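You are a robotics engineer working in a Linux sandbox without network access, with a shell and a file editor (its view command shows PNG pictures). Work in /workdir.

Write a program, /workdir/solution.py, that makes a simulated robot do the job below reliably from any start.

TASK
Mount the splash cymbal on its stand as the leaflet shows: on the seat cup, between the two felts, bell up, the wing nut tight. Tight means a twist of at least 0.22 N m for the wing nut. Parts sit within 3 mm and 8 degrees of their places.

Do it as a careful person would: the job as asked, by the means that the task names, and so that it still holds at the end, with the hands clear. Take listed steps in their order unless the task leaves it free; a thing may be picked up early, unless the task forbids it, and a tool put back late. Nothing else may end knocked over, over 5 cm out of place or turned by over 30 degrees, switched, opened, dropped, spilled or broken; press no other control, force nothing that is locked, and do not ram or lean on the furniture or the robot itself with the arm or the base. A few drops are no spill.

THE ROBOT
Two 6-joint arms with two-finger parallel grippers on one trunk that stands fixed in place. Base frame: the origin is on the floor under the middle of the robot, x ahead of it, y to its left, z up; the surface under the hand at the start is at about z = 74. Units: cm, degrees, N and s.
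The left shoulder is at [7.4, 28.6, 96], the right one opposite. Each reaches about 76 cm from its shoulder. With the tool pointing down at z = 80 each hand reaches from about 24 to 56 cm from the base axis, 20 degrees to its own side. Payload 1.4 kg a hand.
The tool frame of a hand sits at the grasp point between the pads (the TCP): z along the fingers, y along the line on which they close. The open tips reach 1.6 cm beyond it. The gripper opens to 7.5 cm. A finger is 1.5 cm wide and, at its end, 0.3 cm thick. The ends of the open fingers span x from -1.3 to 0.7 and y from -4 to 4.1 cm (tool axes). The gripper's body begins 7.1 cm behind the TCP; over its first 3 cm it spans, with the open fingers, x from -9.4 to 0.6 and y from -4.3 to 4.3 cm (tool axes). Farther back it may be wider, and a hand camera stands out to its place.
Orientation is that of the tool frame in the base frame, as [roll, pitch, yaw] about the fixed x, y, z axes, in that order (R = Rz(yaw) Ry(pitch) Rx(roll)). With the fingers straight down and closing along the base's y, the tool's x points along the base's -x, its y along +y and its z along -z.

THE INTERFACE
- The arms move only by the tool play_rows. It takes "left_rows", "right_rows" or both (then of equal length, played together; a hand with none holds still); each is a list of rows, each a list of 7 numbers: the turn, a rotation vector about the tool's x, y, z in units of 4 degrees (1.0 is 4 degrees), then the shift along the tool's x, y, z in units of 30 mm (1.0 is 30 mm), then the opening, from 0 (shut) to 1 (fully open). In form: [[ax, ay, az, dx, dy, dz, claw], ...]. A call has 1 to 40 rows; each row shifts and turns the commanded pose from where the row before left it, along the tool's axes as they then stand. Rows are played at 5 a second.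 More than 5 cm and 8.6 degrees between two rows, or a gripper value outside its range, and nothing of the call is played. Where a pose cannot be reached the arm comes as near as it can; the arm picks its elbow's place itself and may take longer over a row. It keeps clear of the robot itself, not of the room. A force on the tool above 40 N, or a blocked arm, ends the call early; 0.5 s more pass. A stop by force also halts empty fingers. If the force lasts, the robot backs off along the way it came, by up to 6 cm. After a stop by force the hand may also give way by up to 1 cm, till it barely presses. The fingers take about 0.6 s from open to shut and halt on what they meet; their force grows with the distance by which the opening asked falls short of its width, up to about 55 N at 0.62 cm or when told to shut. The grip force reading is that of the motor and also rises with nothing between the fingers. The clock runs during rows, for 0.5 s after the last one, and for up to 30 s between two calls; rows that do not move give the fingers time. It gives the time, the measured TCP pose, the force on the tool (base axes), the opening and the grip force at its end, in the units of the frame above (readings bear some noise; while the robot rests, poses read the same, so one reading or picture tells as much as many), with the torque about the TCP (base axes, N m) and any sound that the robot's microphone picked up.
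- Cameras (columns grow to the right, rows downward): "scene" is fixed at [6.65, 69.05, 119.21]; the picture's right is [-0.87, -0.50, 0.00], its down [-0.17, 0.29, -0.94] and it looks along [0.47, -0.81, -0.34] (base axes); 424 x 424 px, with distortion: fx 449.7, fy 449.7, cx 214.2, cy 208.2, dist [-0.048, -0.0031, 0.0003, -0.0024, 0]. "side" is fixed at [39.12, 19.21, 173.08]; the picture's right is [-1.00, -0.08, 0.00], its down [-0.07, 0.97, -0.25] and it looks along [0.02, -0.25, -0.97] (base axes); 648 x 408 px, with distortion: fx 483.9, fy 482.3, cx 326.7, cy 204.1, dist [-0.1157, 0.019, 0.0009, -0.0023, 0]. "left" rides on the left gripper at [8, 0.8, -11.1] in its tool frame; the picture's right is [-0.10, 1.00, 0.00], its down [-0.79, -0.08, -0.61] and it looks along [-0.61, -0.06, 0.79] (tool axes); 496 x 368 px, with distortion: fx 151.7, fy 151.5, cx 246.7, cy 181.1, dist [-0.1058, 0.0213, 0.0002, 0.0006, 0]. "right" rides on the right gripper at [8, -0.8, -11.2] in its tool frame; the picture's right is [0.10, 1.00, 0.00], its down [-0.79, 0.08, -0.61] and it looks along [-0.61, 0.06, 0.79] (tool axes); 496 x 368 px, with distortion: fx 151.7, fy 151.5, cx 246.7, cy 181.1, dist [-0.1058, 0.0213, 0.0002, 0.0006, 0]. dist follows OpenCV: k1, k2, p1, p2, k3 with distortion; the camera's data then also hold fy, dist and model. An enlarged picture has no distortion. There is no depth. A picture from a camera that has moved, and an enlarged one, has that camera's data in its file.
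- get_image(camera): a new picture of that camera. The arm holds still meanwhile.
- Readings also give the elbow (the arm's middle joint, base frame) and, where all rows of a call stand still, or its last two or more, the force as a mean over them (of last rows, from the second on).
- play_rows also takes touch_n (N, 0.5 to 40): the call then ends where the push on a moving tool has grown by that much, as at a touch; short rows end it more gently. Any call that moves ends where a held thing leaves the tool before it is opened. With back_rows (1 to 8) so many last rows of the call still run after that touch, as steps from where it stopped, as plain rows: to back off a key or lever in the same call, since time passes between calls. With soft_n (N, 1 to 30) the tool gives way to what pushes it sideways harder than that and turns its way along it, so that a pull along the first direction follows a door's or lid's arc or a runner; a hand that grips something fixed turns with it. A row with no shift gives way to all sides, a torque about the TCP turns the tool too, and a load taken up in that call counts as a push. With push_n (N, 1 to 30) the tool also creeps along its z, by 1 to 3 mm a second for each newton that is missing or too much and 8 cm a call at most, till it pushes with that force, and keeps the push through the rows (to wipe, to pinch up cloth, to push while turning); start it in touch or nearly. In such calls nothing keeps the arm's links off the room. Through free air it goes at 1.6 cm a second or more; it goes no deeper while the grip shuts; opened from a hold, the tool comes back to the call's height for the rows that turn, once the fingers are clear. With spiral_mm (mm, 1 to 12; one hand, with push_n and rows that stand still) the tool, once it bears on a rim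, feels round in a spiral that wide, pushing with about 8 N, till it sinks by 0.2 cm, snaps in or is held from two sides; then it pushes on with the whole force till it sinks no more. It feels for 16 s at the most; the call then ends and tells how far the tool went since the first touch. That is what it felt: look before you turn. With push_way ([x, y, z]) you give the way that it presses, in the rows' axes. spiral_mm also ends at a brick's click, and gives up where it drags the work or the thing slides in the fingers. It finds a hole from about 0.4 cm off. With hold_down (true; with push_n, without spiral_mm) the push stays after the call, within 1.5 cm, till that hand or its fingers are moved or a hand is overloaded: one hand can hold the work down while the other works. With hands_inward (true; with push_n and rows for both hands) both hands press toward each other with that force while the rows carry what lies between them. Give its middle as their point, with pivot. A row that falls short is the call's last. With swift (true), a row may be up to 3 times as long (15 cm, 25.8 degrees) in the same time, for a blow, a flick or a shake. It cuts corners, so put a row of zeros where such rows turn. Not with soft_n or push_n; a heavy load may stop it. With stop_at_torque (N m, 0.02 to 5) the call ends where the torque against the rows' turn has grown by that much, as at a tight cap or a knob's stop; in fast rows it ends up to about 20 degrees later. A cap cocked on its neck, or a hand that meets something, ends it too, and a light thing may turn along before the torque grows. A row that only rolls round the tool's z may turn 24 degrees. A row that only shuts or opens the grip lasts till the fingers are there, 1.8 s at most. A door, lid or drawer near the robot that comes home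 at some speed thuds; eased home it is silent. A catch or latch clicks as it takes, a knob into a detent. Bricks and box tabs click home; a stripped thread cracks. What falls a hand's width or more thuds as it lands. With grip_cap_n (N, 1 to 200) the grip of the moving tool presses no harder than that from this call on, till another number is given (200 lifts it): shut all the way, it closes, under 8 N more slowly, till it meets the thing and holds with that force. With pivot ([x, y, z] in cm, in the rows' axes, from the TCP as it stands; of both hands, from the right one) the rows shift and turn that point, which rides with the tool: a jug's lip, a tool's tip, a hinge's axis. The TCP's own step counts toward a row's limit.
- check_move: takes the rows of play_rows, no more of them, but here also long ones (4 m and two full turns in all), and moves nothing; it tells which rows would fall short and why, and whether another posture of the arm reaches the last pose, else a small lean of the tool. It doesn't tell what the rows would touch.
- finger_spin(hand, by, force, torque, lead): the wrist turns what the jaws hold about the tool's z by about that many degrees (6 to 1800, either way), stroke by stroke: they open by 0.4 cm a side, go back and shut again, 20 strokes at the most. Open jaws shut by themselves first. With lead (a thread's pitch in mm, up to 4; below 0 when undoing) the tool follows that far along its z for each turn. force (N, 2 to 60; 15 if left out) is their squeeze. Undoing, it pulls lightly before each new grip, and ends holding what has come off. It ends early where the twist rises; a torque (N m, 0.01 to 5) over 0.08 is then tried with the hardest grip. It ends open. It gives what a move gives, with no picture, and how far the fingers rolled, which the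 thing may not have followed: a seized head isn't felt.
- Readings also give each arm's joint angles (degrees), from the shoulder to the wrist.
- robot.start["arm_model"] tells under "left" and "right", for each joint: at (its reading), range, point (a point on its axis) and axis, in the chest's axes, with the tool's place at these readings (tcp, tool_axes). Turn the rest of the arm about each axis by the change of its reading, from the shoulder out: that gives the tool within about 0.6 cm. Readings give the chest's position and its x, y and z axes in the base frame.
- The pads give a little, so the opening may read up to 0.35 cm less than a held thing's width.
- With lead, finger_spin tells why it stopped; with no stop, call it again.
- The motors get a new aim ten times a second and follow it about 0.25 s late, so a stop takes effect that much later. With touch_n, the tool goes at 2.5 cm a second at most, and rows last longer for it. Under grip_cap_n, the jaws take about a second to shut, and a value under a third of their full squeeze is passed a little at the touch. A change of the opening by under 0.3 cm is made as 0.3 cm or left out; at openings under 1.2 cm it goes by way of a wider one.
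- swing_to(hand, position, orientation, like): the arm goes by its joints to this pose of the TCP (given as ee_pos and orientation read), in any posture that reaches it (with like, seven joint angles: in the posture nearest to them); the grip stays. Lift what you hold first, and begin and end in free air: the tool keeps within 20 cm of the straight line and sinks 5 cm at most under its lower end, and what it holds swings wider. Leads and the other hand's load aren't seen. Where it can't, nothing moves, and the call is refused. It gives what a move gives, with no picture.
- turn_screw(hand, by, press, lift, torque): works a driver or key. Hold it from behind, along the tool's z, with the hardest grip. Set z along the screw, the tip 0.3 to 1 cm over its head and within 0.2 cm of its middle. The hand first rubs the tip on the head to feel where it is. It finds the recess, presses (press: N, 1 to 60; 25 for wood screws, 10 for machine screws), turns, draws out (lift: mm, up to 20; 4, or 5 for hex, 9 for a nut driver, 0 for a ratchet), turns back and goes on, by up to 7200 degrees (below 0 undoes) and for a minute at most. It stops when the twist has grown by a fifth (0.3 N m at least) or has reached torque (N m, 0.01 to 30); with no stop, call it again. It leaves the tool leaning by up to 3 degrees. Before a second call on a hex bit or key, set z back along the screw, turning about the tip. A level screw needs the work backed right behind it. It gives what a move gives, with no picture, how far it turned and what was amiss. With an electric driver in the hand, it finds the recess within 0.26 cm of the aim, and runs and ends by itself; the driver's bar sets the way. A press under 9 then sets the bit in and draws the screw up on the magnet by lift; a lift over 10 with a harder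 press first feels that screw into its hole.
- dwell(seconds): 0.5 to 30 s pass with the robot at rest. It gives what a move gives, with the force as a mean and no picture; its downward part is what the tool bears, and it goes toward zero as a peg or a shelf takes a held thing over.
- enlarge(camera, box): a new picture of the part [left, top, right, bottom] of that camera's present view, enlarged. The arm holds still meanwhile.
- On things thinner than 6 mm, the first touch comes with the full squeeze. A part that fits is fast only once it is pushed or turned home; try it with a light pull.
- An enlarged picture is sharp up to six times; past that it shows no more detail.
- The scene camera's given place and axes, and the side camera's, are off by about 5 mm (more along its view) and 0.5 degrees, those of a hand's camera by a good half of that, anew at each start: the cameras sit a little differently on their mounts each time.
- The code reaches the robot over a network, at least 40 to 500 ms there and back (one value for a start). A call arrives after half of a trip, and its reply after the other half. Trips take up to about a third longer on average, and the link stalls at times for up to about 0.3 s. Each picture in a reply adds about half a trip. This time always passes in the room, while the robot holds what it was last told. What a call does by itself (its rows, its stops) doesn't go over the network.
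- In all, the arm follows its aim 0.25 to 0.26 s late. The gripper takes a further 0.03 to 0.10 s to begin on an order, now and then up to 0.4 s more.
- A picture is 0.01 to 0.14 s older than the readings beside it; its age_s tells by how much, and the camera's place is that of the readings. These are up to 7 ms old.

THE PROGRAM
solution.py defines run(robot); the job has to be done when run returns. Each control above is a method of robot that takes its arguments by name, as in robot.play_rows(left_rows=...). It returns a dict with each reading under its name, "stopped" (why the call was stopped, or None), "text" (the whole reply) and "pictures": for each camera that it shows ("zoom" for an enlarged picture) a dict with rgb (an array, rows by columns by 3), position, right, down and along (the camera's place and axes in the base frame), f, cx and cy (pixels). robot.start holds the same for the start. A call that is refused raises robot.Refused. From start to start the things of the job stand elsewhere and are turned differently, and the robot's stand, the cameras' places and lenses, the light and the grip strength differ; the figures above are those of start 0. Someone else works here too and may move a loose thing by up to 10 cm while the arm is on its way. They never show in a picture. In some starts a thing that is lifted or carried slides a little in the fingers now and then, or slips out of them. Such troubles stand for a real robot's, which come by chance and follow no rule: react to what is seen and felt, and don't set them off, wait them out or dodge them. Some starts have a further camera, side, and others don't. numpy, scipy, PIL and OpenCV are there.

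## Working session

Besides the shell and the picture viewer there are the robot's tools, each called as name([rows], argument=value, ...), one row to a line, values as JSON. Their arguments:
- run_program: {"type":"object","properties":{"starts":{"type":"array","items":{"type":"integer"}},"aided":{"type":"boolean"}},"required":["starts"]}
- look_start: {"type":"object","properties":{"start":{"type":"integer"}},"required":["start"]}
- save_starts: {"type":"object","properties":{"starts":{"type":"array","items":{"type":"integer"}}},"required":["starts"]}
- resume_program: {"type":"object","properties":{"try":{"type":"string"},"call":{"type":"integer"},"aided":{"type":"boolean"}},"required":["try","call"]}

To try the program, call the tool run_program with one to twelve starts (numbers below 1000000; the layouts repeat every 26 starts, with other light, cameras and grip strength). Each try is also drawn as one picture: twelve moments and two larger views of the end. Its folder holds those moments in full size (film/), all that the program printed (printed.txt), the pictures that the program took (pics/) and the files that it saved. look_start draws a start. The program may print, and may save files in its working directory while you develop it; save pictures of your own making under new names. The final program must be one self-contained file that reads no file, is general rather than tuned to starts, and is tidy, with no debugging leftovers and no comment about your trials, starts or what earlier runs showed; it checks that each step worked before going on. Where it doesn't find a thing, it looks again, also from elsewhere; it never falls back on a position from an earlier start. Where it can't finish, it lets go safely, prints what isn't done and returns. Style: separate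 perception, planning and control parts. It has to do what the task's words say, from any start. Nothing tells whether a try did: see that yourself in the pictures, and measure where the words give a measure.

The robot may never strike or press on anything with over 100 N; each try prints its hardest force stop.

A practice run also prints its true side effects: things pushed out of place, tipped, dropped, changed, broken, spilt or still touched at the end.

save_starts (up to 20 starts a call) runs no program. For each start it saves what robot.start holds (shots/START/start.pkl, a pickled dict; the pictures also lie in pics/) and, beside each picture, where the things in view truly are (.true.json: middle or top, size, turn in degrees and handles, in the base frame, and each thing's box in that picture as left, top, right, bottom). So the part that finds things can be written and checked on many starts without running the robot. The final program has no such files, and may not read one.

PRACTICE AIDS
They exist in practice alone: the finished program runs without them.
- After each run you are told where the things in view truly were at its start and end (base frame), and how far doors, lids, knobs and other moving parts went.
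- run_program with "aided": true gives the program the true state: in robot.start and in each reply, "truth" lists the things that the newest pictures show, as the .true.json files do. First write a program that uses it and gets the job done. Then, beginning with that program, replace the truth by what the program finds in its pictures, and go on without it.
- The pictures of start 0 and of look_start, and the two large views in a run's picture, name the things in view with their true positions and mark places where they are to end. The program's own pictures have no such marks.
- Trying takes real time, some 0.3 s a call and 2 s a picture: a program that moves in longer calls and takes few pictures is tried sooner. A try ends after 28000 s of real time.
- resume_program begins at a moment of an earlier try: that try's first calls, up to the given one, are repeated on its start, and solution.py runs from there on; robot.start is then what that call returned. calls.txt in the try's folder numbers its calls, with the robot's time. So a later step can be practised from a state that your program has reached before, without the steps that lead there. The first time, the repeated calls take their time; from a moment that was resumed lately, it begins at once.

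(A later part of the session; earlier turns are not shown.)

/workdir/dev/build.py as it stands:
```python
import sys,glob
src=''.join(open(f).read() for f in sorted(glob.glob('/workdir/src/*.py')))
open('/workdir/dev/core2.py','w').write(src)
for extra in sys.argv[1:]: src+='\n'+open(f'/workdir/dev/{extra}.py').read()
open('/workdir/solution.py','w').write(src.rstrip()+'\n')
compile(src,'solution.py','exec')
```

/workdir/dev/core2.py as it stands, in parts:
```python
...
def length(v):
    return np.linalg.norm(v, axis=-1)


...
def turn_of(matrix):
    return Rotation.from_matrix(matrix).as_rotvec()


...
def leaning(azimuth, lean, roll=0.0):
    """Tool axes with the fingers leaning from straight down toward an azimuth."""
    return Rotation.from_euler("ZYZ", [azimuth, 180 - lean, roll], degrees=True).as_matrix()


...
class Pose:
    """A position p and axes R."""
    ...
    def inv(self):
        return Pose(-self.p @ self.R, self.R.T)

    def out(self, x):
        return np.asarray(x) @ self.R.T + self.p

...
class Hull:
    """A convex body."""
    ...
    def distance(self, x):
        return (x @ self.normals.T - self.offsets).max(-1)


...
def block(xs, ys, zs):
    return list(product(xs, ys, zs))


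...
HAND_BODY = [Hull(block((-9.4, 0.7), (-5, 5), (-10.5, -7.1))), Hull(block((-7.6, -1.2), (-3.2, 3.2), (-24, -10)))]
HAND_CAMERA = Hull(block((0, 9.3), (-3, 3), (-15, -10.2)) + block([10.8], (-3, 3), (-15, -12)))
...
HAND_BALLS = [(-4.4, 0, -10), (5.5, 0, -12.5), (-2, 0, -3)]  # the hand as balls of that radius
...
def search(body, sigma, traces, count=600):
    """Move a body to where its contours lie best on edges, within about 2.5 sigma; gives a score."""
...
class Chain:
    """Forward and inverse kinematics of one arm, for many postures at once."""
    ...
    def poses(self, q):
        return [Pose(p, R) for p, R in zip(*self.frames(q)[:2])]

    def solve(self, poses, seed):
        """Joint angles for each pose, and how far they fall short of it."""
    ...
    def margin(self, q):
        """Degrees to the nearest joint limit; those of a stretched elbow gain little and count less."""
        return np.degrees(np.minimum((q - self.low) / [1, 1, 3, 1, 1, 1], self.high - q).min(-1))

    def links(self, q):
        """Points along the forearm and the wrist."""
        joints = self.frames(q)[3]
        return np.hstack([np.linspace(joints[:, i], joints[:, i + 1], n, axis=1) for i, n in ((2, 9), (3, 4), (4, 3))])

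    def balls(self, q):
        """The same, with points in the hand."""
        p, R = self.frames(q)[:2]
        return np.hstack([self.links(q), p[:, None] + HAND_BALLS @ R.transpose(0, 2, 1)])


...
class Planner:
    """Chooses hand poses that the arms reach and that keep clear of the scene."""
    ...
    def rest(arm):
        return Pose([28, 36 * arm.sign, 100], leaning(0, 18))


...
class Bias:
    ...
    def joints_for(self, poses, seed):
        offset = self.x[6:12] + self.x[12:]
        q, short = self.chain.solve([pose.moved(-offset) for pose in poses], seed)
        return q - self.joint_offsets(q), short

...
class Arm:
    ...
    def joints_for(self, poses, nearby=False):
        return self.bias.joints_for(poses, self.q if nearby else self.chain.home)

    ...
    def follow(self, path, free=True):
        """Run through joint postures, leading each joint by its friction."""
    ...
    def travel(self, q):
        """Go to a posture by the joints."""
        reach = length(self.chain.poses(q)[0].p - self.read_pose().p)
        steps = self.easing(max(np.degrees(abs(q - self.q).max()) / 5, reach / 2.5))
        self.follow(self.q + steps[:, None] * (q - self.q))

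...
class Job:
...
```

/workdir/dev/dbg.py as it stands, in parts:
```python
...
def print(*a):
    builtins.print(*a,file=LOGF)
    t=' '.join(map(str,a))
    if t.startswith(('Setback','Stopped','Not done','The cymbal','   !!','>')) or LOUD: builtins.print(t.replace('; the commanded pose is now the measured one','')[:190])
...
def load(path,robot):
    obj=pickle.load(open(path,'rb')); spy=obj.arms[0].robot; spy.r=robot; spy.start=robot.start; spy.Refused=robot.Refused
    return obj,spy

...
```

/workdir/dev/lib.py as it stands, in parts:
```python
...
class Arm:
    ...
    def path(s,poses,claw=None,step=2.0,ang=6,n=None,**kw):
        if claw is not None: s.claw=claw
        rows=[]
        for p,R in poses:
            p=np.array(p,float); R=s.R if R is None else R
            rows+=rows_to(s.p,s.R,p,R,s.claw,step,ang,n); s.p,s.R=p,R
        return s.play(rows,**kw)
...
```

View /workdir/runs/040_start29/film.png

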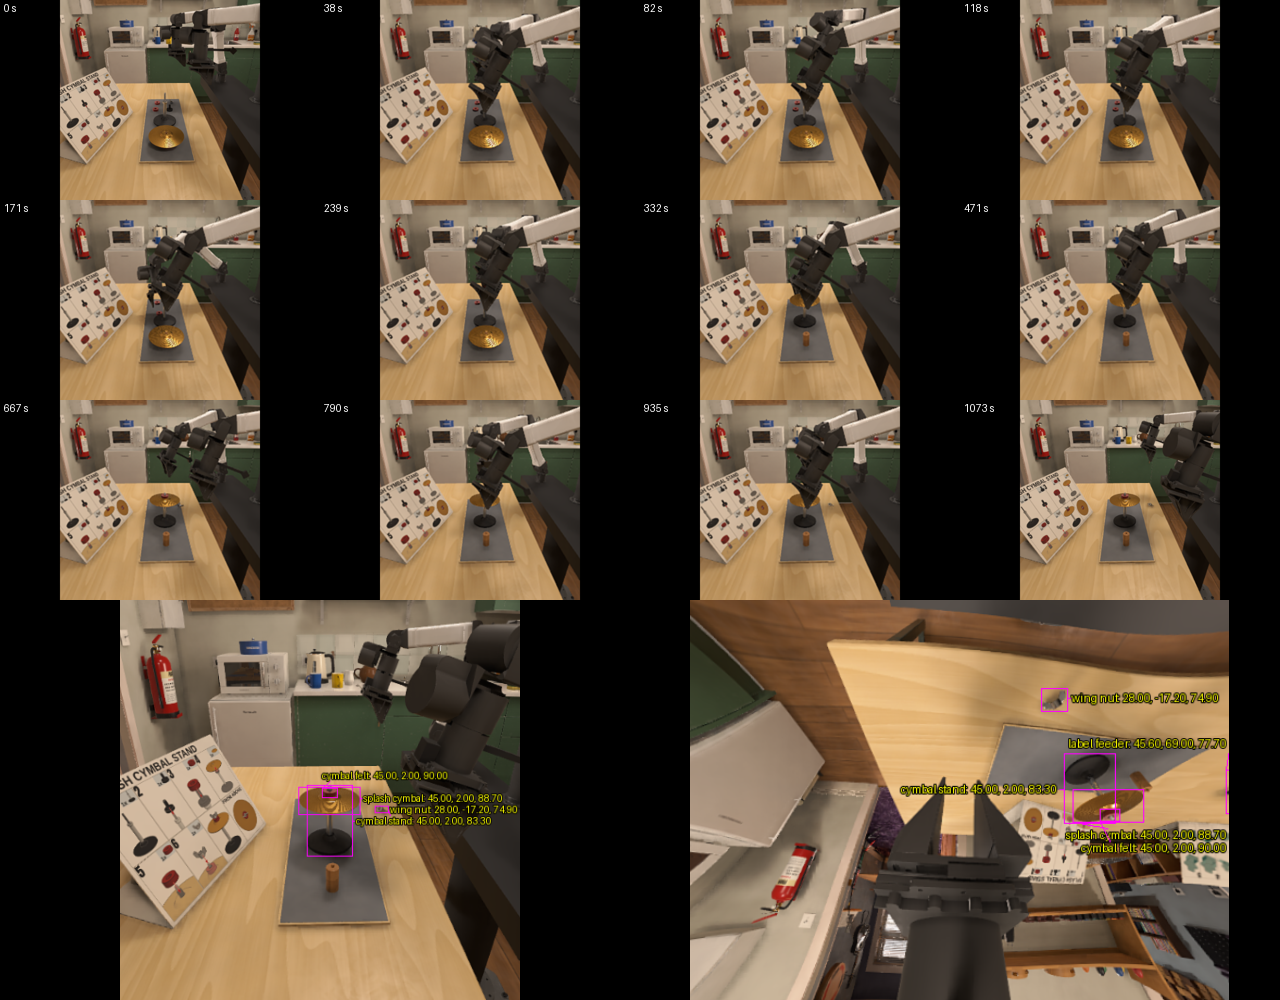

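```bash
cd /workdir && cat > dev/t_base.py <<'E'
import pickle,sys,re,glob,numpy as np
sys.path.insert(0,'dev')
from core2 import *
np.set_printoptions(precision=1,suppress=True,linewidth=200)
st=pickle.load(open('shots/6/start.pkl','rb')); ch=Chain(st,'right')
FL=pickle.load(open('runs/040_start29/follow.pkl','rb'))
for f in FL[-14:]:
    if f['side']=='right':
        q=f['q']; P=ch.poses(q)[0]; print(f['n'],np.degrees(q),P.p,'balls',ch.balls(q)[0][[8,12,15,16,17,18]].round(0).tolist(), 'cam',P.out([10.8,0,-15]))
ok,bad=pickle.load(open('/tmp/trunk.pkl','rb'))
print(np.degrees(bad))
mx=[]
for f in sorted(glob.glob('runs/0[34]*/follow.pkl')):
    FL=pickle.load(open(f,'rb'))
    Q=np.vstack([a['path'] for a in FL if a['side']=='right']); B=ch.balls(Q); 
    mx.append((np.degrees(Q[:,2].max()),length(B[:,8:,:2]-[7,-29]).min()))
print(np.sort(np.array(mx),axis=0).T)
E
python3 dev/t_base.py
```

```text
664 [  3.2  16.7 155.9  -9.4  60.5  42.3] [ 26.9 -18.1  77.3] balls [[25.0, -29.0, 98.0], [31.0, -29.0, 92.0], [28.0, -27.0, 88.0], [28.0, -25.0, 85.0], [19.0, -21.0, 88.0], [28.0, -21.0, 80.0]] cam [ 14.5 -19.8  90.9]
665 [  3.1  17.5 155.1  -9.   60.4  42.5] [ 27.2 -18.1  77.2] balls [[25.0, -29.0, 98.0], [31.0, -29.0, 92.0], [28.0, -27.0, 88.0], [29.0, -26.0, 85.0], [20.0, -21.0, 88.0], [28.0, -21.0, 79.0]] cam [ 14.9 -19.8  90.9]
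666 [  2.8  16.8 154.8  -8.7  60.5  42.1] [ 27.5 -18.2  77.4] balls [[25.0, -29.0, 98.0], [31.0, -29.0, 92.0], [28.0, -27.0, 88.0], [29.0, -26.0, 85.0], [20.0, -21.0, 88.0], [28.0, -21.0, 80.0]] cam [ 15.  -19.9  91. ]
667 [  3.5  21.4 154.2 -12.7  60.5  43.3] [ 27.7 -17.8  76.2] balls [[25.0, -29.0, 97.0], [31.0, -28.0, 91.0], [28.0, -27.0, 87.0], [29.0, -25.0, 84.0], [20.0, -21.0, 87.0], [29.0, -20.0, 78.0]] cam [ 15.4 -19.5  89.9]
668 [  4.1  20.6 153.8 -12.3  60.6  43.8] [ 28.1 -17.6  76.6] balls [[26.0, -29.0, 97.0], [32.0, -28.0, 91.0], [29.0, -27.0, 87.0], [29.0, -25.0, 84.0], [21.0, -21.0, 87.0], [29.0, -20.0, 79.0]] cam [ 15.6 -19.3  90.1]
672 [ -0.3   7.5 155.9   1.8  59.7  39.1] [ 26.2 -19.3  79.9] balls [[24.0, -30.0, 100.0], [30.0, -30.0, 94.0], [27.0, -28.0, 90.0], [28.0, -27.0, 88.0], [19.0, -23.0, 91.0], [27.0, -22.0, 82.0]] cam [ 13.9 -20.9  93.6]
675 [  3.4  17.6 155.7 -10.2  60.6  42.8] [ 26.9 -18.   77. ] balls [[25.0, -29.0, 98.0], [31.0, -29.0, 92.0], [28.0, -27.0, 87.0], [28.0, -25.0, 85.0], [20.0, -21.0, 88.0], [28.0, -21.0, 79.0]] cam [ 14.6 -19.7  90.7]
676 [  3.2  16.9 155.1 -10.   60.8  42.3] [ 27.6 -18.1  77.4] balls [[25.0, -29.0, 98.0], [31.0, -29.0, 92.0], [28.0, -27.0, 88.0], [29.0, -25.0, 85.0], [20.0, -21.0, 88.0], [29.0, -21.0, 80.0]] cam [ 15.  -19.8  90.7]
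677 [  3.4  17.3 155.3 -10.3  60.9  42.6] [ 27.4 -18.   77.2] balls [[25.0, -29.0, 98.0], [31.0, -29.0, 92.0], [28.0, -27.0, 88.0], [29.0, -25.0, 85.0], [20.0, -21.0, 88.0], [28.0, -21.0, 80.0]] cam [ 14.9 -19.7  90.7]
678 [  4.4  19.9 154.5 -12.3  61.4  43.7] [ 27.8 -17.7  76.5] balls [[25.0, -29.0, 97.0], [31.0, -28.0, 91.0], [28.0, -27.0, 87.0], [29.0, -25.0, 84.0], [20.0, -21.0, 87.0], [29.0, -20.0, 79.0]] cam [ 15.3 -19.3  90. ]
681 [-13.7   2.1 151.9  18.6  58.8  22.6] [ 25.7 -24.5  81.9] balls [[25.0, -35.0, 103.0], [29.0, -36.0, 96.0], [26.0, -33.0, 93.0], [27.0, -32.0, 90.0], [18.0, -27.0, 93.0], [27.0, -27.0, 84.0]] cam [ 13.2 -25.7  95.5]
682 [-15.4 -21.5 116.8  65.8  87.7 -17.9] [ 26.2 -36.3 100.2] balls [[23.0, -35.0, 124.0], [29.0, -36.0, 119.0], [26.0, -35.0, 114.0], [27.0, -36.0, 111.0], [17.0, -36.0, 110.0], [27.0, -36.0, 104.0]] cam [ 11.1 -36.2 110.9]
[[ 61.4  24.1 161.  -55.9 102.4 -51.4]
 [ 63.3  36.4 154.7 -74.3  95.1 -87.4]
 [ 52.9  21.7 122.8  41.8 122.4  88.8]
 [ 69.8  -2.9 146.   17.2 112.  -94.3]
 [ 64.2  34.8  96.4  61.2 132.2  97.7]
 [ 61.8  -5.6 147.9  15.8 143.3  53. ]
 [ 64.8  37.   96.3  39.8 134.9  74.2]
 [ 62.    6.6 157.5 -47.1 135.   18.6]
 [ 61.7  23.2 116.7  25.  121.9  60.1]
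 [ 65.5  45.5  88.2  57.4  96.7 -74.1]
 [ 51.5   9.1 138.8   5.  122.6  37. ]
 [ 72.1  51.7 116.1 -63.4 167.   83.2]
 [ 59.5  -4.  157.2 -15.4  94.1 -70.6]
 [ 66.2  18.4 145.3  26.8 141.6  -5.6]
 [ 59.9  27.7 130.   66.3 134.4  -9. ]
 [ 55.8  10.8 135.3  23.5 128.1  98.1]
 [ 70.2  30.9 102.9  42.8 128.3  81.7]
 [ 73.6  32.1 149.5 -59.6 134.4 -59.8]
 [ 78.1  45.1 116.  -30.  155.5 -46.3]
 [ 68.9  36.  138.3 -31.4 154.1 -28.7]
 [ 69.4  25.4 124.3  10.3 111.  -33.6]
 [ 66.   25.2 145.2 -59.6  87.8 -85.3]
 [ 67.3  46.3 101.7  33.2 152.4  53.9]
 [ 65.5  32.3  98.5  59.8 140.3  90.6]
 [ 67.  -32.7 157.9  34.3 138.  -16.8]
 [ 82.2  49.1  91.7  57.7 162.8  19.3]
 [ 70.3  27.4 137.8 -41.1 145.1  21.5]
 [ 70.   20.6 133.2  -3.2 115.3 -41. ]
 [ 47.7  14.7 130.9  39.2 129.2  80.3]
 [ 58.3  -5.6 152.7 -11.5 110.3  18.7]
 [ 65.   23.5 165.5 -69.2 149.7  23.7]
 [ 64.1  30.7 118.2  25.4 147.   83.2]
 [ 64.   49.3 128.6 -62.3 136.6 -61.4]
 [ 68.   17.5 150.3 -51.  139.2  13.1]
 [ 71.2   0.5 147.8 -29.2 142.8  20.1]
 [ 71.3  20.3 140.5  -4.9 124.8 -32.8]
 [ 61.3  25.2 116.7  22.2 135.1  57. ]
 [ 81.6  42.8  93.2  72.3 150.5  31.8]
 [ 58.6  24.9 114.9  29.9 126.2  72.2]]
[[110.7 114.4 114.4 114.9 124.6 125.3 125.7 125.8 126.2 127.4 128.9 129.8 131.7 131.7 132.6 133.6 134.9 135.5 135.5 136.  136.7 136.9 137.1 137.8 138.6 140.2 140.4 140.6 141.1 141.8 142.1 142.6
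  142.6 143.  143.  143.1 143.1 143.5 143.5 143.9 144.4 144.7 144.9 145.7 145.8 160.1]
 [ 10.9  12.4  12.9  13.3  13.5  13.5  13.5  13.5  13.5  13.5  13.6  13.6  13.6  13.6  13.7  13.7  13.7  13.7  13.7  13.7  13.7  13.7  13.8  13.8  13.8  13.8  13.8  13.8  13.9  14.   14.   14.
   14.   14.   14.2  14.4  14.5  14.5  14.6  16.7  16.8  16.8  16.8  16.8  16.8  16.8]]
```

```bash
cd /workdir && cat > dev/x_body.py <<'E'
def run(robot):
    import pickle,re
    job=Job(robot); rg=np.random.default_rng(2); out=[]
    for arm in job.arms[::-1]:
        arm.travel(arm.joints_for([Planner.rest(arm)])[0][0])
    arm=job.arms[0]
    arm.travel(arm.joints_for([Pose([40,-25,90],leaning(0,20))])[0][0])
    n=0
    while n<260:
        P=Pose([rg.uniform(18,36),rg.uniform(-50,5),rg.uniform(75,95)],leaning(rg.uniform(-110,110),rg.uniform(5,88),rg.choice([0,0,0,-90,90,rg.uniform(-180,180)])))
        q,short=arm.chain.solve([P],arm.chain.home)
        if short[0]>.02 or arm.chain.margin(q)[0]<2: continue
        C=P.out(np.vstack([HAND_CAMERA.points,HAND_BODY[0].points]))
        if C[:,0].min()>17 or C[:,2].min()<74: continue
        path=np.linspace(arm.q,q[0],41)[1:]
        keep=arm.aim
        rows=[]; 
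        for a in arm.chain.poses(path):
            step=arm.aim.inv()@a; arm.aim=a
            rows.append([*map(float,np.degrees(turn_of(step.R))/4),*map(float,step.p/3),1.0])
        arm.aim=keep
        try: r=robot.check_move(right_rows=rows)
        except robot.Refused as e: n+=1; continue
        n+=1; out.append((path,r['text']))
    pickle.dump(out,open('trunk.pkl','wb'))
E
python3 dev/build.py x_body
```

```text
(no output)
```

run_program(starts=[6], aided=true)

```text
start 6: the program ran to its end; ended at 35 s after 263 calls; force stops 0; side effects: none; picture: runs/041_start6/film.png
truly, at the start (base frame, cm): seat cup middle [37.0, -6.3, 76.7], turned -19.0 degrees; cymbal felt middle [45.0, -5.5, 75.5], turned -90.0 degrees; splash cymbal middle [40.0, 25.0, 80.4], turned -90.0 degrees; cymbal felt middle [42.6, -15.4, 75.5], turned 73.0 degrees; wing nut middle [35.0, -14.0, 76.1], turned -65.0 degrees; cymbal stand middle [40.0, 7.0, 83.3], turned -90.0 degrees; grey parts board middle [40.0, 7.0, 77.8], turned -90.0 degrees
truly, at the end (base frame, cm): seat cup middle [37.0, -6.3, 76.7], turned -19.0 degrees; cymbal felt middle [45.0, -5.5, 75.5], turned -90.0 degrees; splash cymbal middle [40.0, 25.0, 80.4], turned -90.0 degrees; cymbal felt middle [42.6, -15.4, 75.5], turned 73.0 degrees; wing nut middle [35.0, -14.0, 76.1], turned -65.0 degrees; cymbal stand middle [40.0, 7.0, 83.3], turned -90.0 degrees; grey parts board middle [40.0, 7.0, 77.8], turned -90.0 degrees; leaflet middle [73.0, -0.6, 87.3], turned -91.0 degrees; address label middle [36.3, 74.0, 81.5], turned -90.0 degrees
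```

```bash
cd /workdir && cat > dev/t_body.py <<'E'
import pickle,sys,re,glob,numpy as np
sys.path.insert(0,'dev')
from core2 import *
np.set_printoptions(precision=1,suppress=True,linewidth=200)
D=pickle.load(open('runs/041_start6/trunk.pkl','rb'))
st=pickle.load(open('shots/6/start.pkl','rb')); ch=Chain(st,'right')
ok=[];bad=[]; why={}
for path,t in D:
    m=re.search(r"\(row (\d+): ([^;]*);",t)
    if not m: ok+=list(path[20::3]); ok.append(path[-1]); continue
    k=int(m.group(1)); why[m.group(2)]=why.get(m.group(2),0)+1
    if 'body' not in m.group(2): continue
    bad.append(path[k-1]); ok+=list(path[20:max(k-3,1):3])
ok,bad=np.array(ok),np.array(bad); print(len(ok),len(bad),why)
o0,b0=pickle.load(open('/tmp/trunk.pkl','rb'))
pickle.dump((np.vstack([ok,o0]),np.vstack([bad,b0,np.radians([[3.1,17.5,155.5,-9,60.4,42.5],[63.4,26.7,144.7,-13.6,147.3,-23.7]])])),open('/tmp/trunk2.pkl','wb'))
for q in sorted(bad,key=lambda q:ch.poses(q)[0].out([9,0,-13])[1])[::2]:
    P=ch.poses(q)[0]; L=ch.links(q)[0]; i=L[9:,0].argmin()+9
    print(np.degrees(q),'wrist',L[i],'cam',P.out([10.8,0,-13.5]),'mot',P.out([-9,0,-9]),'tcp',P.p)
E
python3 dev/t_body.py
```

```text
1763 79 {"the arm would meet the robot's body": 79}
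[-82.   18.7 172.6 -51.7  17.7 -48.3] wrist [  7.6 -41.4  95.8] cam [  7.8 -46.1  74.7] mot [ 16.7 -46.7  92.9] tcp [ 23.4 -47.2  82. ]
[ -28.6   17.6  154.8   20.4   49.2 -102.6] wrist [ 22.  -36.1  87.8] cam [ 17.5 -46.7  78. ] mot [ 24.  -30.3  87.9] tcp [ 22.9 -30.5  75.2]
[-66.2  48.9 116.7  74.6  35.2 -63.2] wrist [ 17.8 -56.8  84. ] cam [  6.3 -43.8  87. ] mot [ 25.  -51.7  85.1] tcp [ 22.5 -39.4  82.8]
[-55.8  28.8 128.4  24.9  57.6  -8.6] wrist [ 22.7 -54.6  98.8] cam [ 13.9 -42.   88.1] mot [ 28.9 -55.3  85.2] tcp [ 26.8 -45.6  77.2]
[-64.4  25.4 133.7  26.9  61.7 -14.3] wrist [ 18.  -55.   99.1] cam [  9.4 -41.4  88.8] mot [ 23.4 -55.7  85.1] tcp [ 21.3 -46.   77.1]
[-60.2   0.8 138.5  57.2  55.2 -27.2] wrist [ 17.4 -49.9 107.7] cam [  5.6 -37.1  98.2] mot [ 22.8 -47.2  94.6] tcp [ 19.2 -37.3  87.6]
[-33.5  21.5 145.   37.1  47.7 -32.9] wrist [ 23.4 -38.6  89. ] cam [  8.3 -36.3  89.2] mot [ 28.4 -36.5  86.2] tcp [ 20.7 -28.4  80.1]
[-17.8 -16.3 144.4  44.   88.4 -12. ] wrist [ 22.7 -35.4 110.9] cam [  9.2 -34.3  98.4] mot [ 29.3 -36.3  96.7] tcp [ 21.7 -35.5  86.5]
[-46.5  27.1 154.7 -21.7  39.3  22. ] wrist [ 19.3 -44.   94.8] cam [ 15.7 -31.5  85.3] mot [ 28.7 -46.9  83.5] tcp [ 30.6 -35.7  77.8]
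[ -6.7  11.2 161.2   1.5 158.6  82. ] wrist [ 22.2 -31.9  98.4] cam [ 22.8 -29.4  75.8] mot [ 22.5 -40.8  92.6] tcp [ 21.8 -45.9  80.9]
[ -8.8 -11.5 161.9   3.   92.1   4.3] wrist [ 19.9 -32.2 103.5] cam [ 11.3 -29.8  87.3] mot [ 30.5 -34.5  92.1] tcp [ 26.6 -33.5  80.1]
[ -0.9  -3.7 158.    5.7  91.7   4.6] wrist [ 22.3 -30.3 102.9] cam [ 11.7 -29.   87.8] mot [ 31.8 -31.   90.4] tcp [ 26.4 -30.5  78.8]
[-49.6  -1.1 167.1   2.6  24.4  11.5] wrist [ 14.6 -40.1 100.1] cam [  9.  -27.2  91.3] mot [ 23.9 -40.9  89.8] tcp [ 25.4 -28.9  86. ]
[ 33.3  17.6 163.5 -34.4  55.3 -36. ] wrist [ 19.  -21.5  96.6] cam [ 20.4 -27.3  77.2] mot [ 23.5 -10.6  88.5] tcp [ 22.8 -10.2  75.8]
[ 26.9 -32.5 146.1  37.5 101.2  16.4] wrist [ 17.3 -24.3 114. ] cam [  9.2 -24.4  97. ] mot [ 28.3 -21.8 103.3] tcp [ 25.2 -22.5  91. ]
[ 21.8 -56.2 161.9  48.6 141.4  57.4] wrist [ 10.9 -28.1 109.8] cam [  9.8 -22.5  88.9] mot [ 19.8 -33.5 102.7] tcp [ 21.2 -35.4  90.2]
[ 59.8   2.2 140.9  29.2 110.1 -17.9] wrist [ 17.3 -10.5 106.4] cam [ 15.4 -24.7  95.8] mot [21.7 -5.7 92.1] tcp [ 22.8 -15.   83.5]
[ -4.1  -9.9 160.4  14.5 113.5  52.8] wrist [ 20.7 -31.1 103.7] cam [ 16.5 -20.9  86.7] mot [ 26.3 -37.9  91.9] tcp [ 24.2 -34.8  79.8]
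[  1.6 -22.5 160.1  29.1 104.   45.3] wrist [ 18.8 -29.7 106.3] cam [ 11.2 -20.1  91.2] mot [ 25.3 -34.5  93.5] tcp [ 21.4 -30.6  82. ]
[ 39.1 -34.2 146.9  61.5 135.1  59.1] wrist [ 15.4 -22.4 113.9] cam [  6.4 -20.7  94.4] mot [ 23.1 -26.6 104.2] tcp [ 21.1 -29.5  92. ]
[ 62.1  35.7 151.9 -59.4 145.3 -47.7] wrist [ 15.4 -12.2  92.4] cam [ 20.4 -22.1  84.4] mot [25.5 -2.5 85.8] tcp [ 33.5 -11.3  81.3]
[ 62.1  32.9 132.5  54.8 137.9  50.2] wrist [18.4 -6.5 87.8] cam [  5.4 -19.3  88.4] mot [ 24.4 -12.4  86.5] tcp [ 20.8 -23.6  81.7]
[ 14.1 -21.6 159.7  27.   77.5  51. ] wrist [ 18.7 -26.8 106.3] cam [  8.8 -16.7  96.2] mot [ 25.8 -26.9  92. ] tcp [ 20.2 -19.3  83.5]
[ 68.6  35.9 132.7   3.4 144.4 -35.1] wrist [16.3 -3.8 94.6] cam [ 19.  -17.8  90.8] mot [22.7 -0.2 81.2] tcp [ 29.7 -10.6  79.2]
[ 52.2  26.3 147.5 -35.2  62.5 -24.6] wrist [ 19.7 -12.4  96. ] cam [ 21.9 -16.3  77. ] mot [22.9  0.2 88.8] tcp [22.4  1.  76.1]
[ 47.8  11.4 157.1 -28.7 128.1  33.3] wrist [ 18.1 -16.7  99.1] cam [ 14.7 -13.6  79.4] mot [ 30.2 -13.4  92.5] tcp [ 31.9 -13.9  79.9]
[ 49.5  14.8 146.3 -23.1  45.4 -36.9] wrist [ 20.5 -13.  100.3] cam [ 24.9 -14.5  80.2] mot [21.5 -0.6 94.6] tcp [20.6  2.1 82.2]
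[ 61.5  21.6 118.8  28.2  81.7 -35.6] wrist [ 21.3  -1.9 105.5] cam [ 23.9 -14.5  91.5] mot [21.1  5.6 92. ] tcp [22.  -0.9 81. ]
[ 59.6  -4.4 161.8 -45.2 116.    8.1] wrist [ 13.6 -17.1 102. ] cam [ 15.5 -12.9  83.9] mot [ 24.4  -6.5 101. ] tcp [29.2 -3.9 89.5]
[ 58.1  -1.8 146.5   7.3 130.   41.6] wrist [ 16.7 -12.8 105.9] cam [ 10.6 -11.8  86.2] mot [27.3 -9.6 97.5] tcp [ 27.8 -11.   84.9]
[ 65.7   5.  139.7   8.8 106.3  28.8] wrist [ 15.6  -8.7 105.8] cam [  7.4 -12.   88.7] mot [23.6 -1.4 95. ] tcp [21.  -3.2 82.6]
[ 58.8  43.9 108.1  49.5 134.5  30.8] wrist [25.2  1.7 96.2] cam [ 13.2 -11.7  87. ] mot [31.  -2.3 84.3] tcp [ 28.  -13.   78.2]
[ 65.7  19.5 110.7  35.9  81.9 -29.6] wrist [ 19.7   0.4 109.7] cam [ 22.  -11.6  95.3] mot [19.8  8.5 96.4] tcp [20.4  2.4 85.3]
[ 64.5  29.  108.   33.   86.3 -21.1] wrist [ 21.5   2.4 105.3] cam [ 21.  -10.8  92.1] mot [22.5  9.5 91.4] tcp [22.   2.3 80.8]
[ 71.8  18.3 115.9  35.5  97.6 -63. ] wrist [ 16.    0.4 108.3] cam [27.5 -8.9 98.5] mot [14.6  5.9 93.4] tcp [22.5  0.6 85. ]
[ 65.4  48.1  97.2  57.3 125.   36.4] wrist [22.9  6.8 96.9] cam [10.7 -6.4 87.6] mot [28.4  3.  84.3] tcp [24.7 -7.1 77.5]
[ 54.2   3.9 154.   -2.4 102.9  82.1] wrist [ 16.9 -14.9 101.9] cam [ 7.8 -3.7 88.4] mot [ 25.6 -13.4  89.6] tcp [22.1 -6.8 79.3]
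[ 61.8  18.8 124.4  12.  113.8  40.3] wrist [ 20.2  -3.6 104.9] cam [11.2 -4.  87.2] mot [29.4  1.3 94.4] tcp [27.1  0.5 82. ]
[ 68.2  41.9  96.2  51.2 110.2 -79.5] wrist [ 21.    7.6 101.4] cam [33.8 -1.4 96.8] mot [18.9  6.5 85.4] tcp [28.6 -0.1 80.3]
[ 63.1  35.2 109.6  47.  146.8  95.3] wrist [ 22.4   2.3 101. ] cam [16.   2.1 79.4] mot [29.4 -3.5 93.5] tcp [31.  -6.2 81.2]
```

```bash
cd /workdir && cat > dev/t_body2.py <<'E'
import pickle,sys,re,glob,numpy as np
sys.path.insert(0,'dev')
import core2
from core2 import *
np.set_printoptions(precision=1,suppress=True,linewidth=200)
ok,bad=pickle.load(open('/tmp/trunk2.pkl','rb'))
st=pickle.load(open('shots/6/start.pkl','rb')); ch=Chain(st,'right'); cl=Chain(st,'left')
runs=[(f,pickle.load(open(f,'rb'))) for f in sorted(glob.glob('runs/03[4-9]*/follow.pkl'))]
for cam in (5.5,0,-12.5),(7.5,0,-13):
  core2.HAND_BALLS[1]=cam
  R=[(f,ch.balls(np.vstack([a['path'] for a in FL if a['side']=='right'])),cl.balls(np.vstack([a['path'] for a in FL if a['side']=='left']))) for f,FL in runs]
  for X,Y,Z in (14.5,15,102),(14.5,35,102),(14.5,35,100),(14.5,45,100),(15.5,35,100):
    T=Hull(block((-15,X),(-Y,Y),(0,Z)))
    d=lambda B:T.distance(B).min(1)-4.5
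    print(cam,X,Y,Z,'bad passing',(d(ch.balls(bad))>.3).sum(),'of',len(bad),np.sort(d(ch.balls(bad)))[-12:],'last2',d(ch.balls(bad[-2:])),'ok rejected %.2f'%(d(ch.balls(ok))<.3).mean())
    print('     runs r',np.sort([d(r[1]).min() for r in R])[:14],'l',np.sort([d(r[2]).min() for r in R])[:14])
E
python3 dev/t_body2.py
```

```text
(5.5, 0, -12.5) 14.5 15 102 bad passing 52 of 120 [11.6 12.1 14.8 16.2 18.5 19.4 19.5 20.9 22.5 22.7 23.4 23.5] last2 [ 1.9 -3.6] ok rejected 0.14
     runs r [0.6 0.7 1.6 1.9 1.9 2.3 2.3 2.3 2.3 2.4 2.4 2.4 2.4 2.4] l [2.5 2.6 2.7 2.7 2.7 2.7 2.8 2.8 2.8 2.8 2.8 2.8 2.8 2.8]
(5.5, 0, -12.5) 14.5 35 102 bad passing 30 of 120 [1.4 1.4 1.4 1.5 1.8 2.5 3.5 4.2 5.  5.7 5.8 6.1] last2 [ 0.6 -3.6] ok rejected 0.21
     runs r [0.6 0.7 1.6 1.9 1.9 2.3 2.3 2.3 2.3 2.4 2.4 2.4 2.4 2.4] l [1.  1.8 2.4 2.4 2.5 2.5 2.5 2.5 2.6 2.6 2.7 2.7 2.7 2.8]
(5.5, 0, -12.5) 14.5 35 100 bad passing 33 of 120 [1.8 2.2 2.3 2.4 2.5 2.8 3.5 4.2 5.  5.7 5.8 6.1] last2 [ 0.6 -3. ] ok rejected 0.19
     runs r [1.1 1.1 2.  2.2 3.  3.1 3.2 3.3 3.4 3.4 3.5 3.5 3.5 3.6] l [1.  3.3 3.6 3.6 3.7 3.7 3.8 3.8 3.9 4.  4.  4.1 4.2 4.2]
(5.5, 0, -12.5) 14.5 45 100 bad passing 22 of 120 [1.  1.3 1.4 1.4 1.4 1.4 1.6 2.2 2.3 2.4 2.5 2.8] last2 [ 0.6 -3. ] ok rejected 0.23
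     runs r [1.1 1.1 2.  2.2 3.  3.1 3.2 3.3 3.4 3.4 3.5 3.5 3.5 3.6] l [1.  3.3 3.6 3.6 3.7 3.7 3.8 3.8 3.9 4.  4.  4.1 4.2 4.2]
(5.5, 0, -12.5) 15.5 35 100 bad passing 21 of 120 [1.4 1.4 1.5 1.8 2.1 2.3 3.4 4.2 4.7 5.  5.8 6.1] last2 [-0.4 -4. ] ok rejected 0.24
     runs r [0.3 0.6 1.1 1.7 2.2 2.7 2.7 2.8 2.8 2.8 2.8 2.8 2.9 2.9] l [0.7 2.8 3.1 3.3 3.4 3.5 3.6 3.6 3.6 3.6 3.7 4.  4.  4.1]
(7.5, 0, -13) 14.5 15 102 bad passing 43 of 120 [11.6 12.1 14.6 14.8 18.5 19.4 19.5 20.9 22.5 22.7 22.7 23.4] last2 [ 1.1 -3.6] ok rejected 0.18
     runs r [0.6 0.7 1.1 1.2 1.2 1.3 1.3 1.4 1.4 1.4 1.4 1.4 1.5 1.5] l [1.6 1.6 2.1 2.1 2.1 2.1 2.1 2.1 2.2 2.2 2.2 2.2 2.2 2.3]
(7.5, 0, -13) 14.5 35 102 bad passing 17 of 120 [1.3 1.3 1.3 1.5 1.8 2.5 2.7 3.5 4.2 4.4 4.8 5.7] last2 [-1.2 -3.6] ok rejected 0.29
     runs r [0.6 0.7 1.1 1.2 1.2 1.3 1.3 1.4 1.4 1.4 1.4 1.4 1.5 1.5] l [0.7 0.8 1.3 1.5 1.6 1.6 1.7 1.7 1.7 1.8 1.9 2.1 2.1 2.2]
(7.5, 0, -13) 14.5 35 100 bad passing 20 of 120 [1.8 2.2 2.3 2.3 2.5 2.7 2.8 3.5 4.2 4.4 4.8 5.7] last2 [-1.2 -3. ] ok rejected 0.27
     runs r [1.1 1.1 1.8 1.8 2.  2.1 2.2 2.2 2.2 2.3 2.3 2.3 2.5 2.5] l [1.  2.2 2.6 2.7 2.8 2.9 2.9 3.  3.1 3.2 3.2 3.6 3.6 3.7]
(7.5, 0, -13) 14.5 45 100 bad passing 11 of 120 [-0.4  0.4  0.5  0.7  0.9  1.3  1.6  2.2  2.3  2.3  2.5  2.8] last2 [-1.2 -3. ] ok rejected 0.32
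     runs r [1.1 1.1 1.8 1.8 2.  2.1 2.2 2.2 2.2 2.3 2.3 2.3 2.5 2.5] l [1.  2.2 2.6 2.7 2.8 2.9 2.9 3.  3.1 3.2 3.2 3.6 3.6 3.7]
(7.5, 0, -13) 15.5 35 100 bad passing 15 of 120 [1.3 1.4 1.5 1.8 2.1 2.3 2.7 3.4 4.2 4.4 4.7 4.8] last2 [-2.2 -4. ] ok rejected 0.34
     runs r [0.3 0.6 1.1 1.3 1.4 1.5 1.5 1.5 1.5 1.6 1.6 1.6 1.6 1.6] l [0.7 1.7 2.  2.3 2.4 2.5 2.5 2.5 2.6 2.6 2.7 3.1 3.2 3.2]
```

```bash
cd /workdir && cat dev/ed.py dev/res.sh dev/x_res.py dev/x_state.py && python3 dev/t_plan.py 0 1 2 3 4 5 6 7 8 9 10 11 12 > /tmp/plan_before.txt 2>&1; tail -7 /tmp/plan_before.txt; ls runs/040_start31/*.pkl runs/040_start30/*.pkl runs/040_start6/*.pkl
```

```text
import glob
def sub(tag,old,new,count=1):
    f,=glob.glob(f'/workdir/src/{tag}_*.py'); s=open(f).read()
    assert s.count(old)==count,(tag,s.count(old),old[:80]); open(f,'w').write(s.replace(old,new))
def between(tag,a,b,new):
    f,=glob.glob(f'/workdir/src/{tag}_*.py'); s=open(f).read()
    assert s.count(a)==1,(tag,s.count(a),a); i=s.index(a); j=s.index(b,i+len(a)) if b else len(s); open(f,'w').write(s[:i]+new+s[j:])
#!/bin/bash
# res.sh RUN_START CALL [extras]
f=$(ls /workdir/runs/$1/state_$2_*.pkl | head -1); echo "STATE='$f'" > /workdir/dev/x_state.py; shift; shift; python3 /workdir/dev/build.py dbg x_state x_res "$@"; echo $f
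def run(robot):
    job=resume(robot,STATE)
    for a in job.arms:
        if not hasattr(a.friction,'centre'): a.friction=Friction(); a.chain.low[2]=np.radians(Chain.STRETCHED)
    job.__dict__.setdefault('strained',0)
    def survey(j): pass
    Job.survey=survey
    for step in job.do, job.leave:
        try: step()
        except Setback as e: print('Stopped',e)
    print(job.undone()); log('end')
STATE='/workdir/runs/021_start8/state_218_fasten4.pkl'
start 12 [45.   7.  74.9] [array([23.8, 22.5]), array([27.2, 22.5])] 6
   seat cup  right az 40 lean 32 m 32 room 3.8 1.2s -> az 42 lean 32 37.5 [1 c0.0 0.0s][1 c0.0 0.0s][2 c0.0 0.1s][0 c0.0 0.0s] gap 6.6
   felt      right az 30 lean 32 m 25 room 1.6 1.1s -> az 42 lean 32 42.5 [0 c0.0 0.0s][3 c0.0 0.1s][2 c0.0 0.1s][0 c0.0 0.0s] gap 5.8
   cymbal    left az -50 lean 85 m 16 room 4.1 0.1s -> az -70 lean 85 25.0 [1 c0.0 0.1s][1 c0.0 0.1s][3 c0.0 0.2s][0 c0.0 0.0s] gap 5.9
   felt      right az 20 lean 32 m 29 room 2.8 1.1s -> az 42 lean 32 42.5 [1 c0.0 0.1s][1 c0.0 0.0s][2 c0.0 0.1s][0 c0.0 0.0s] gap 5.8
   wing nut  right az 61 lean 45 m 36 room 9.3 0.6s -> az 94 lean 45 57.5 [0 c0.0 0.0s][2 c0.0 0.1s][2 c0.0 0.1s][0 c0.0 0.0s] gap 9.2
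   strokes left [33, np.float64(-75.0), np.float64(25.0)] [1 c0.0 0.1s] [2 c0.0 0.1s]
runs/040_start30/follow.pkl
runs/040_start30/state_0_survey.pkl
runs/040_start30/state_12_mount0.pkl
runs/040_start30/state_136_mount1.pkl
runs/040_start30/state_232_mount2.pkl
runs/040_start30/state_298_mount3.pkl
runs/040_start30/state_424__short4.pkl
runs/040_start30/state_779_withdraw.pkl
runs/040_start31/follow.pkl
runs/040_start31/state_0_survey.pkl
runs/040_start31/state_128_mount1.pkl
runs/040_start31/state_13_mount0.pkl
runs/040_start31/state_183_mount2.pkl
runs/040_start31/state_236_mount3.pkl
runs/040_start31/state_303__short4.pkl
runs/040_start31/state_411_withdraw.pkl
runs/040_start6/follow.pkl
runs/040_start6/state_0_survey.pkl
runs/040_start6/state_127_mount1.pkl
runs/040_start6/state_12_mount0.pkl
runs/040_start6/state_237_mount2.pkl
runs/040_start6/state_291_mount3.pkl
runs/040_start6/state_412__short4.pkl
runs/040_start6/state_529_withdraw.pkl
```

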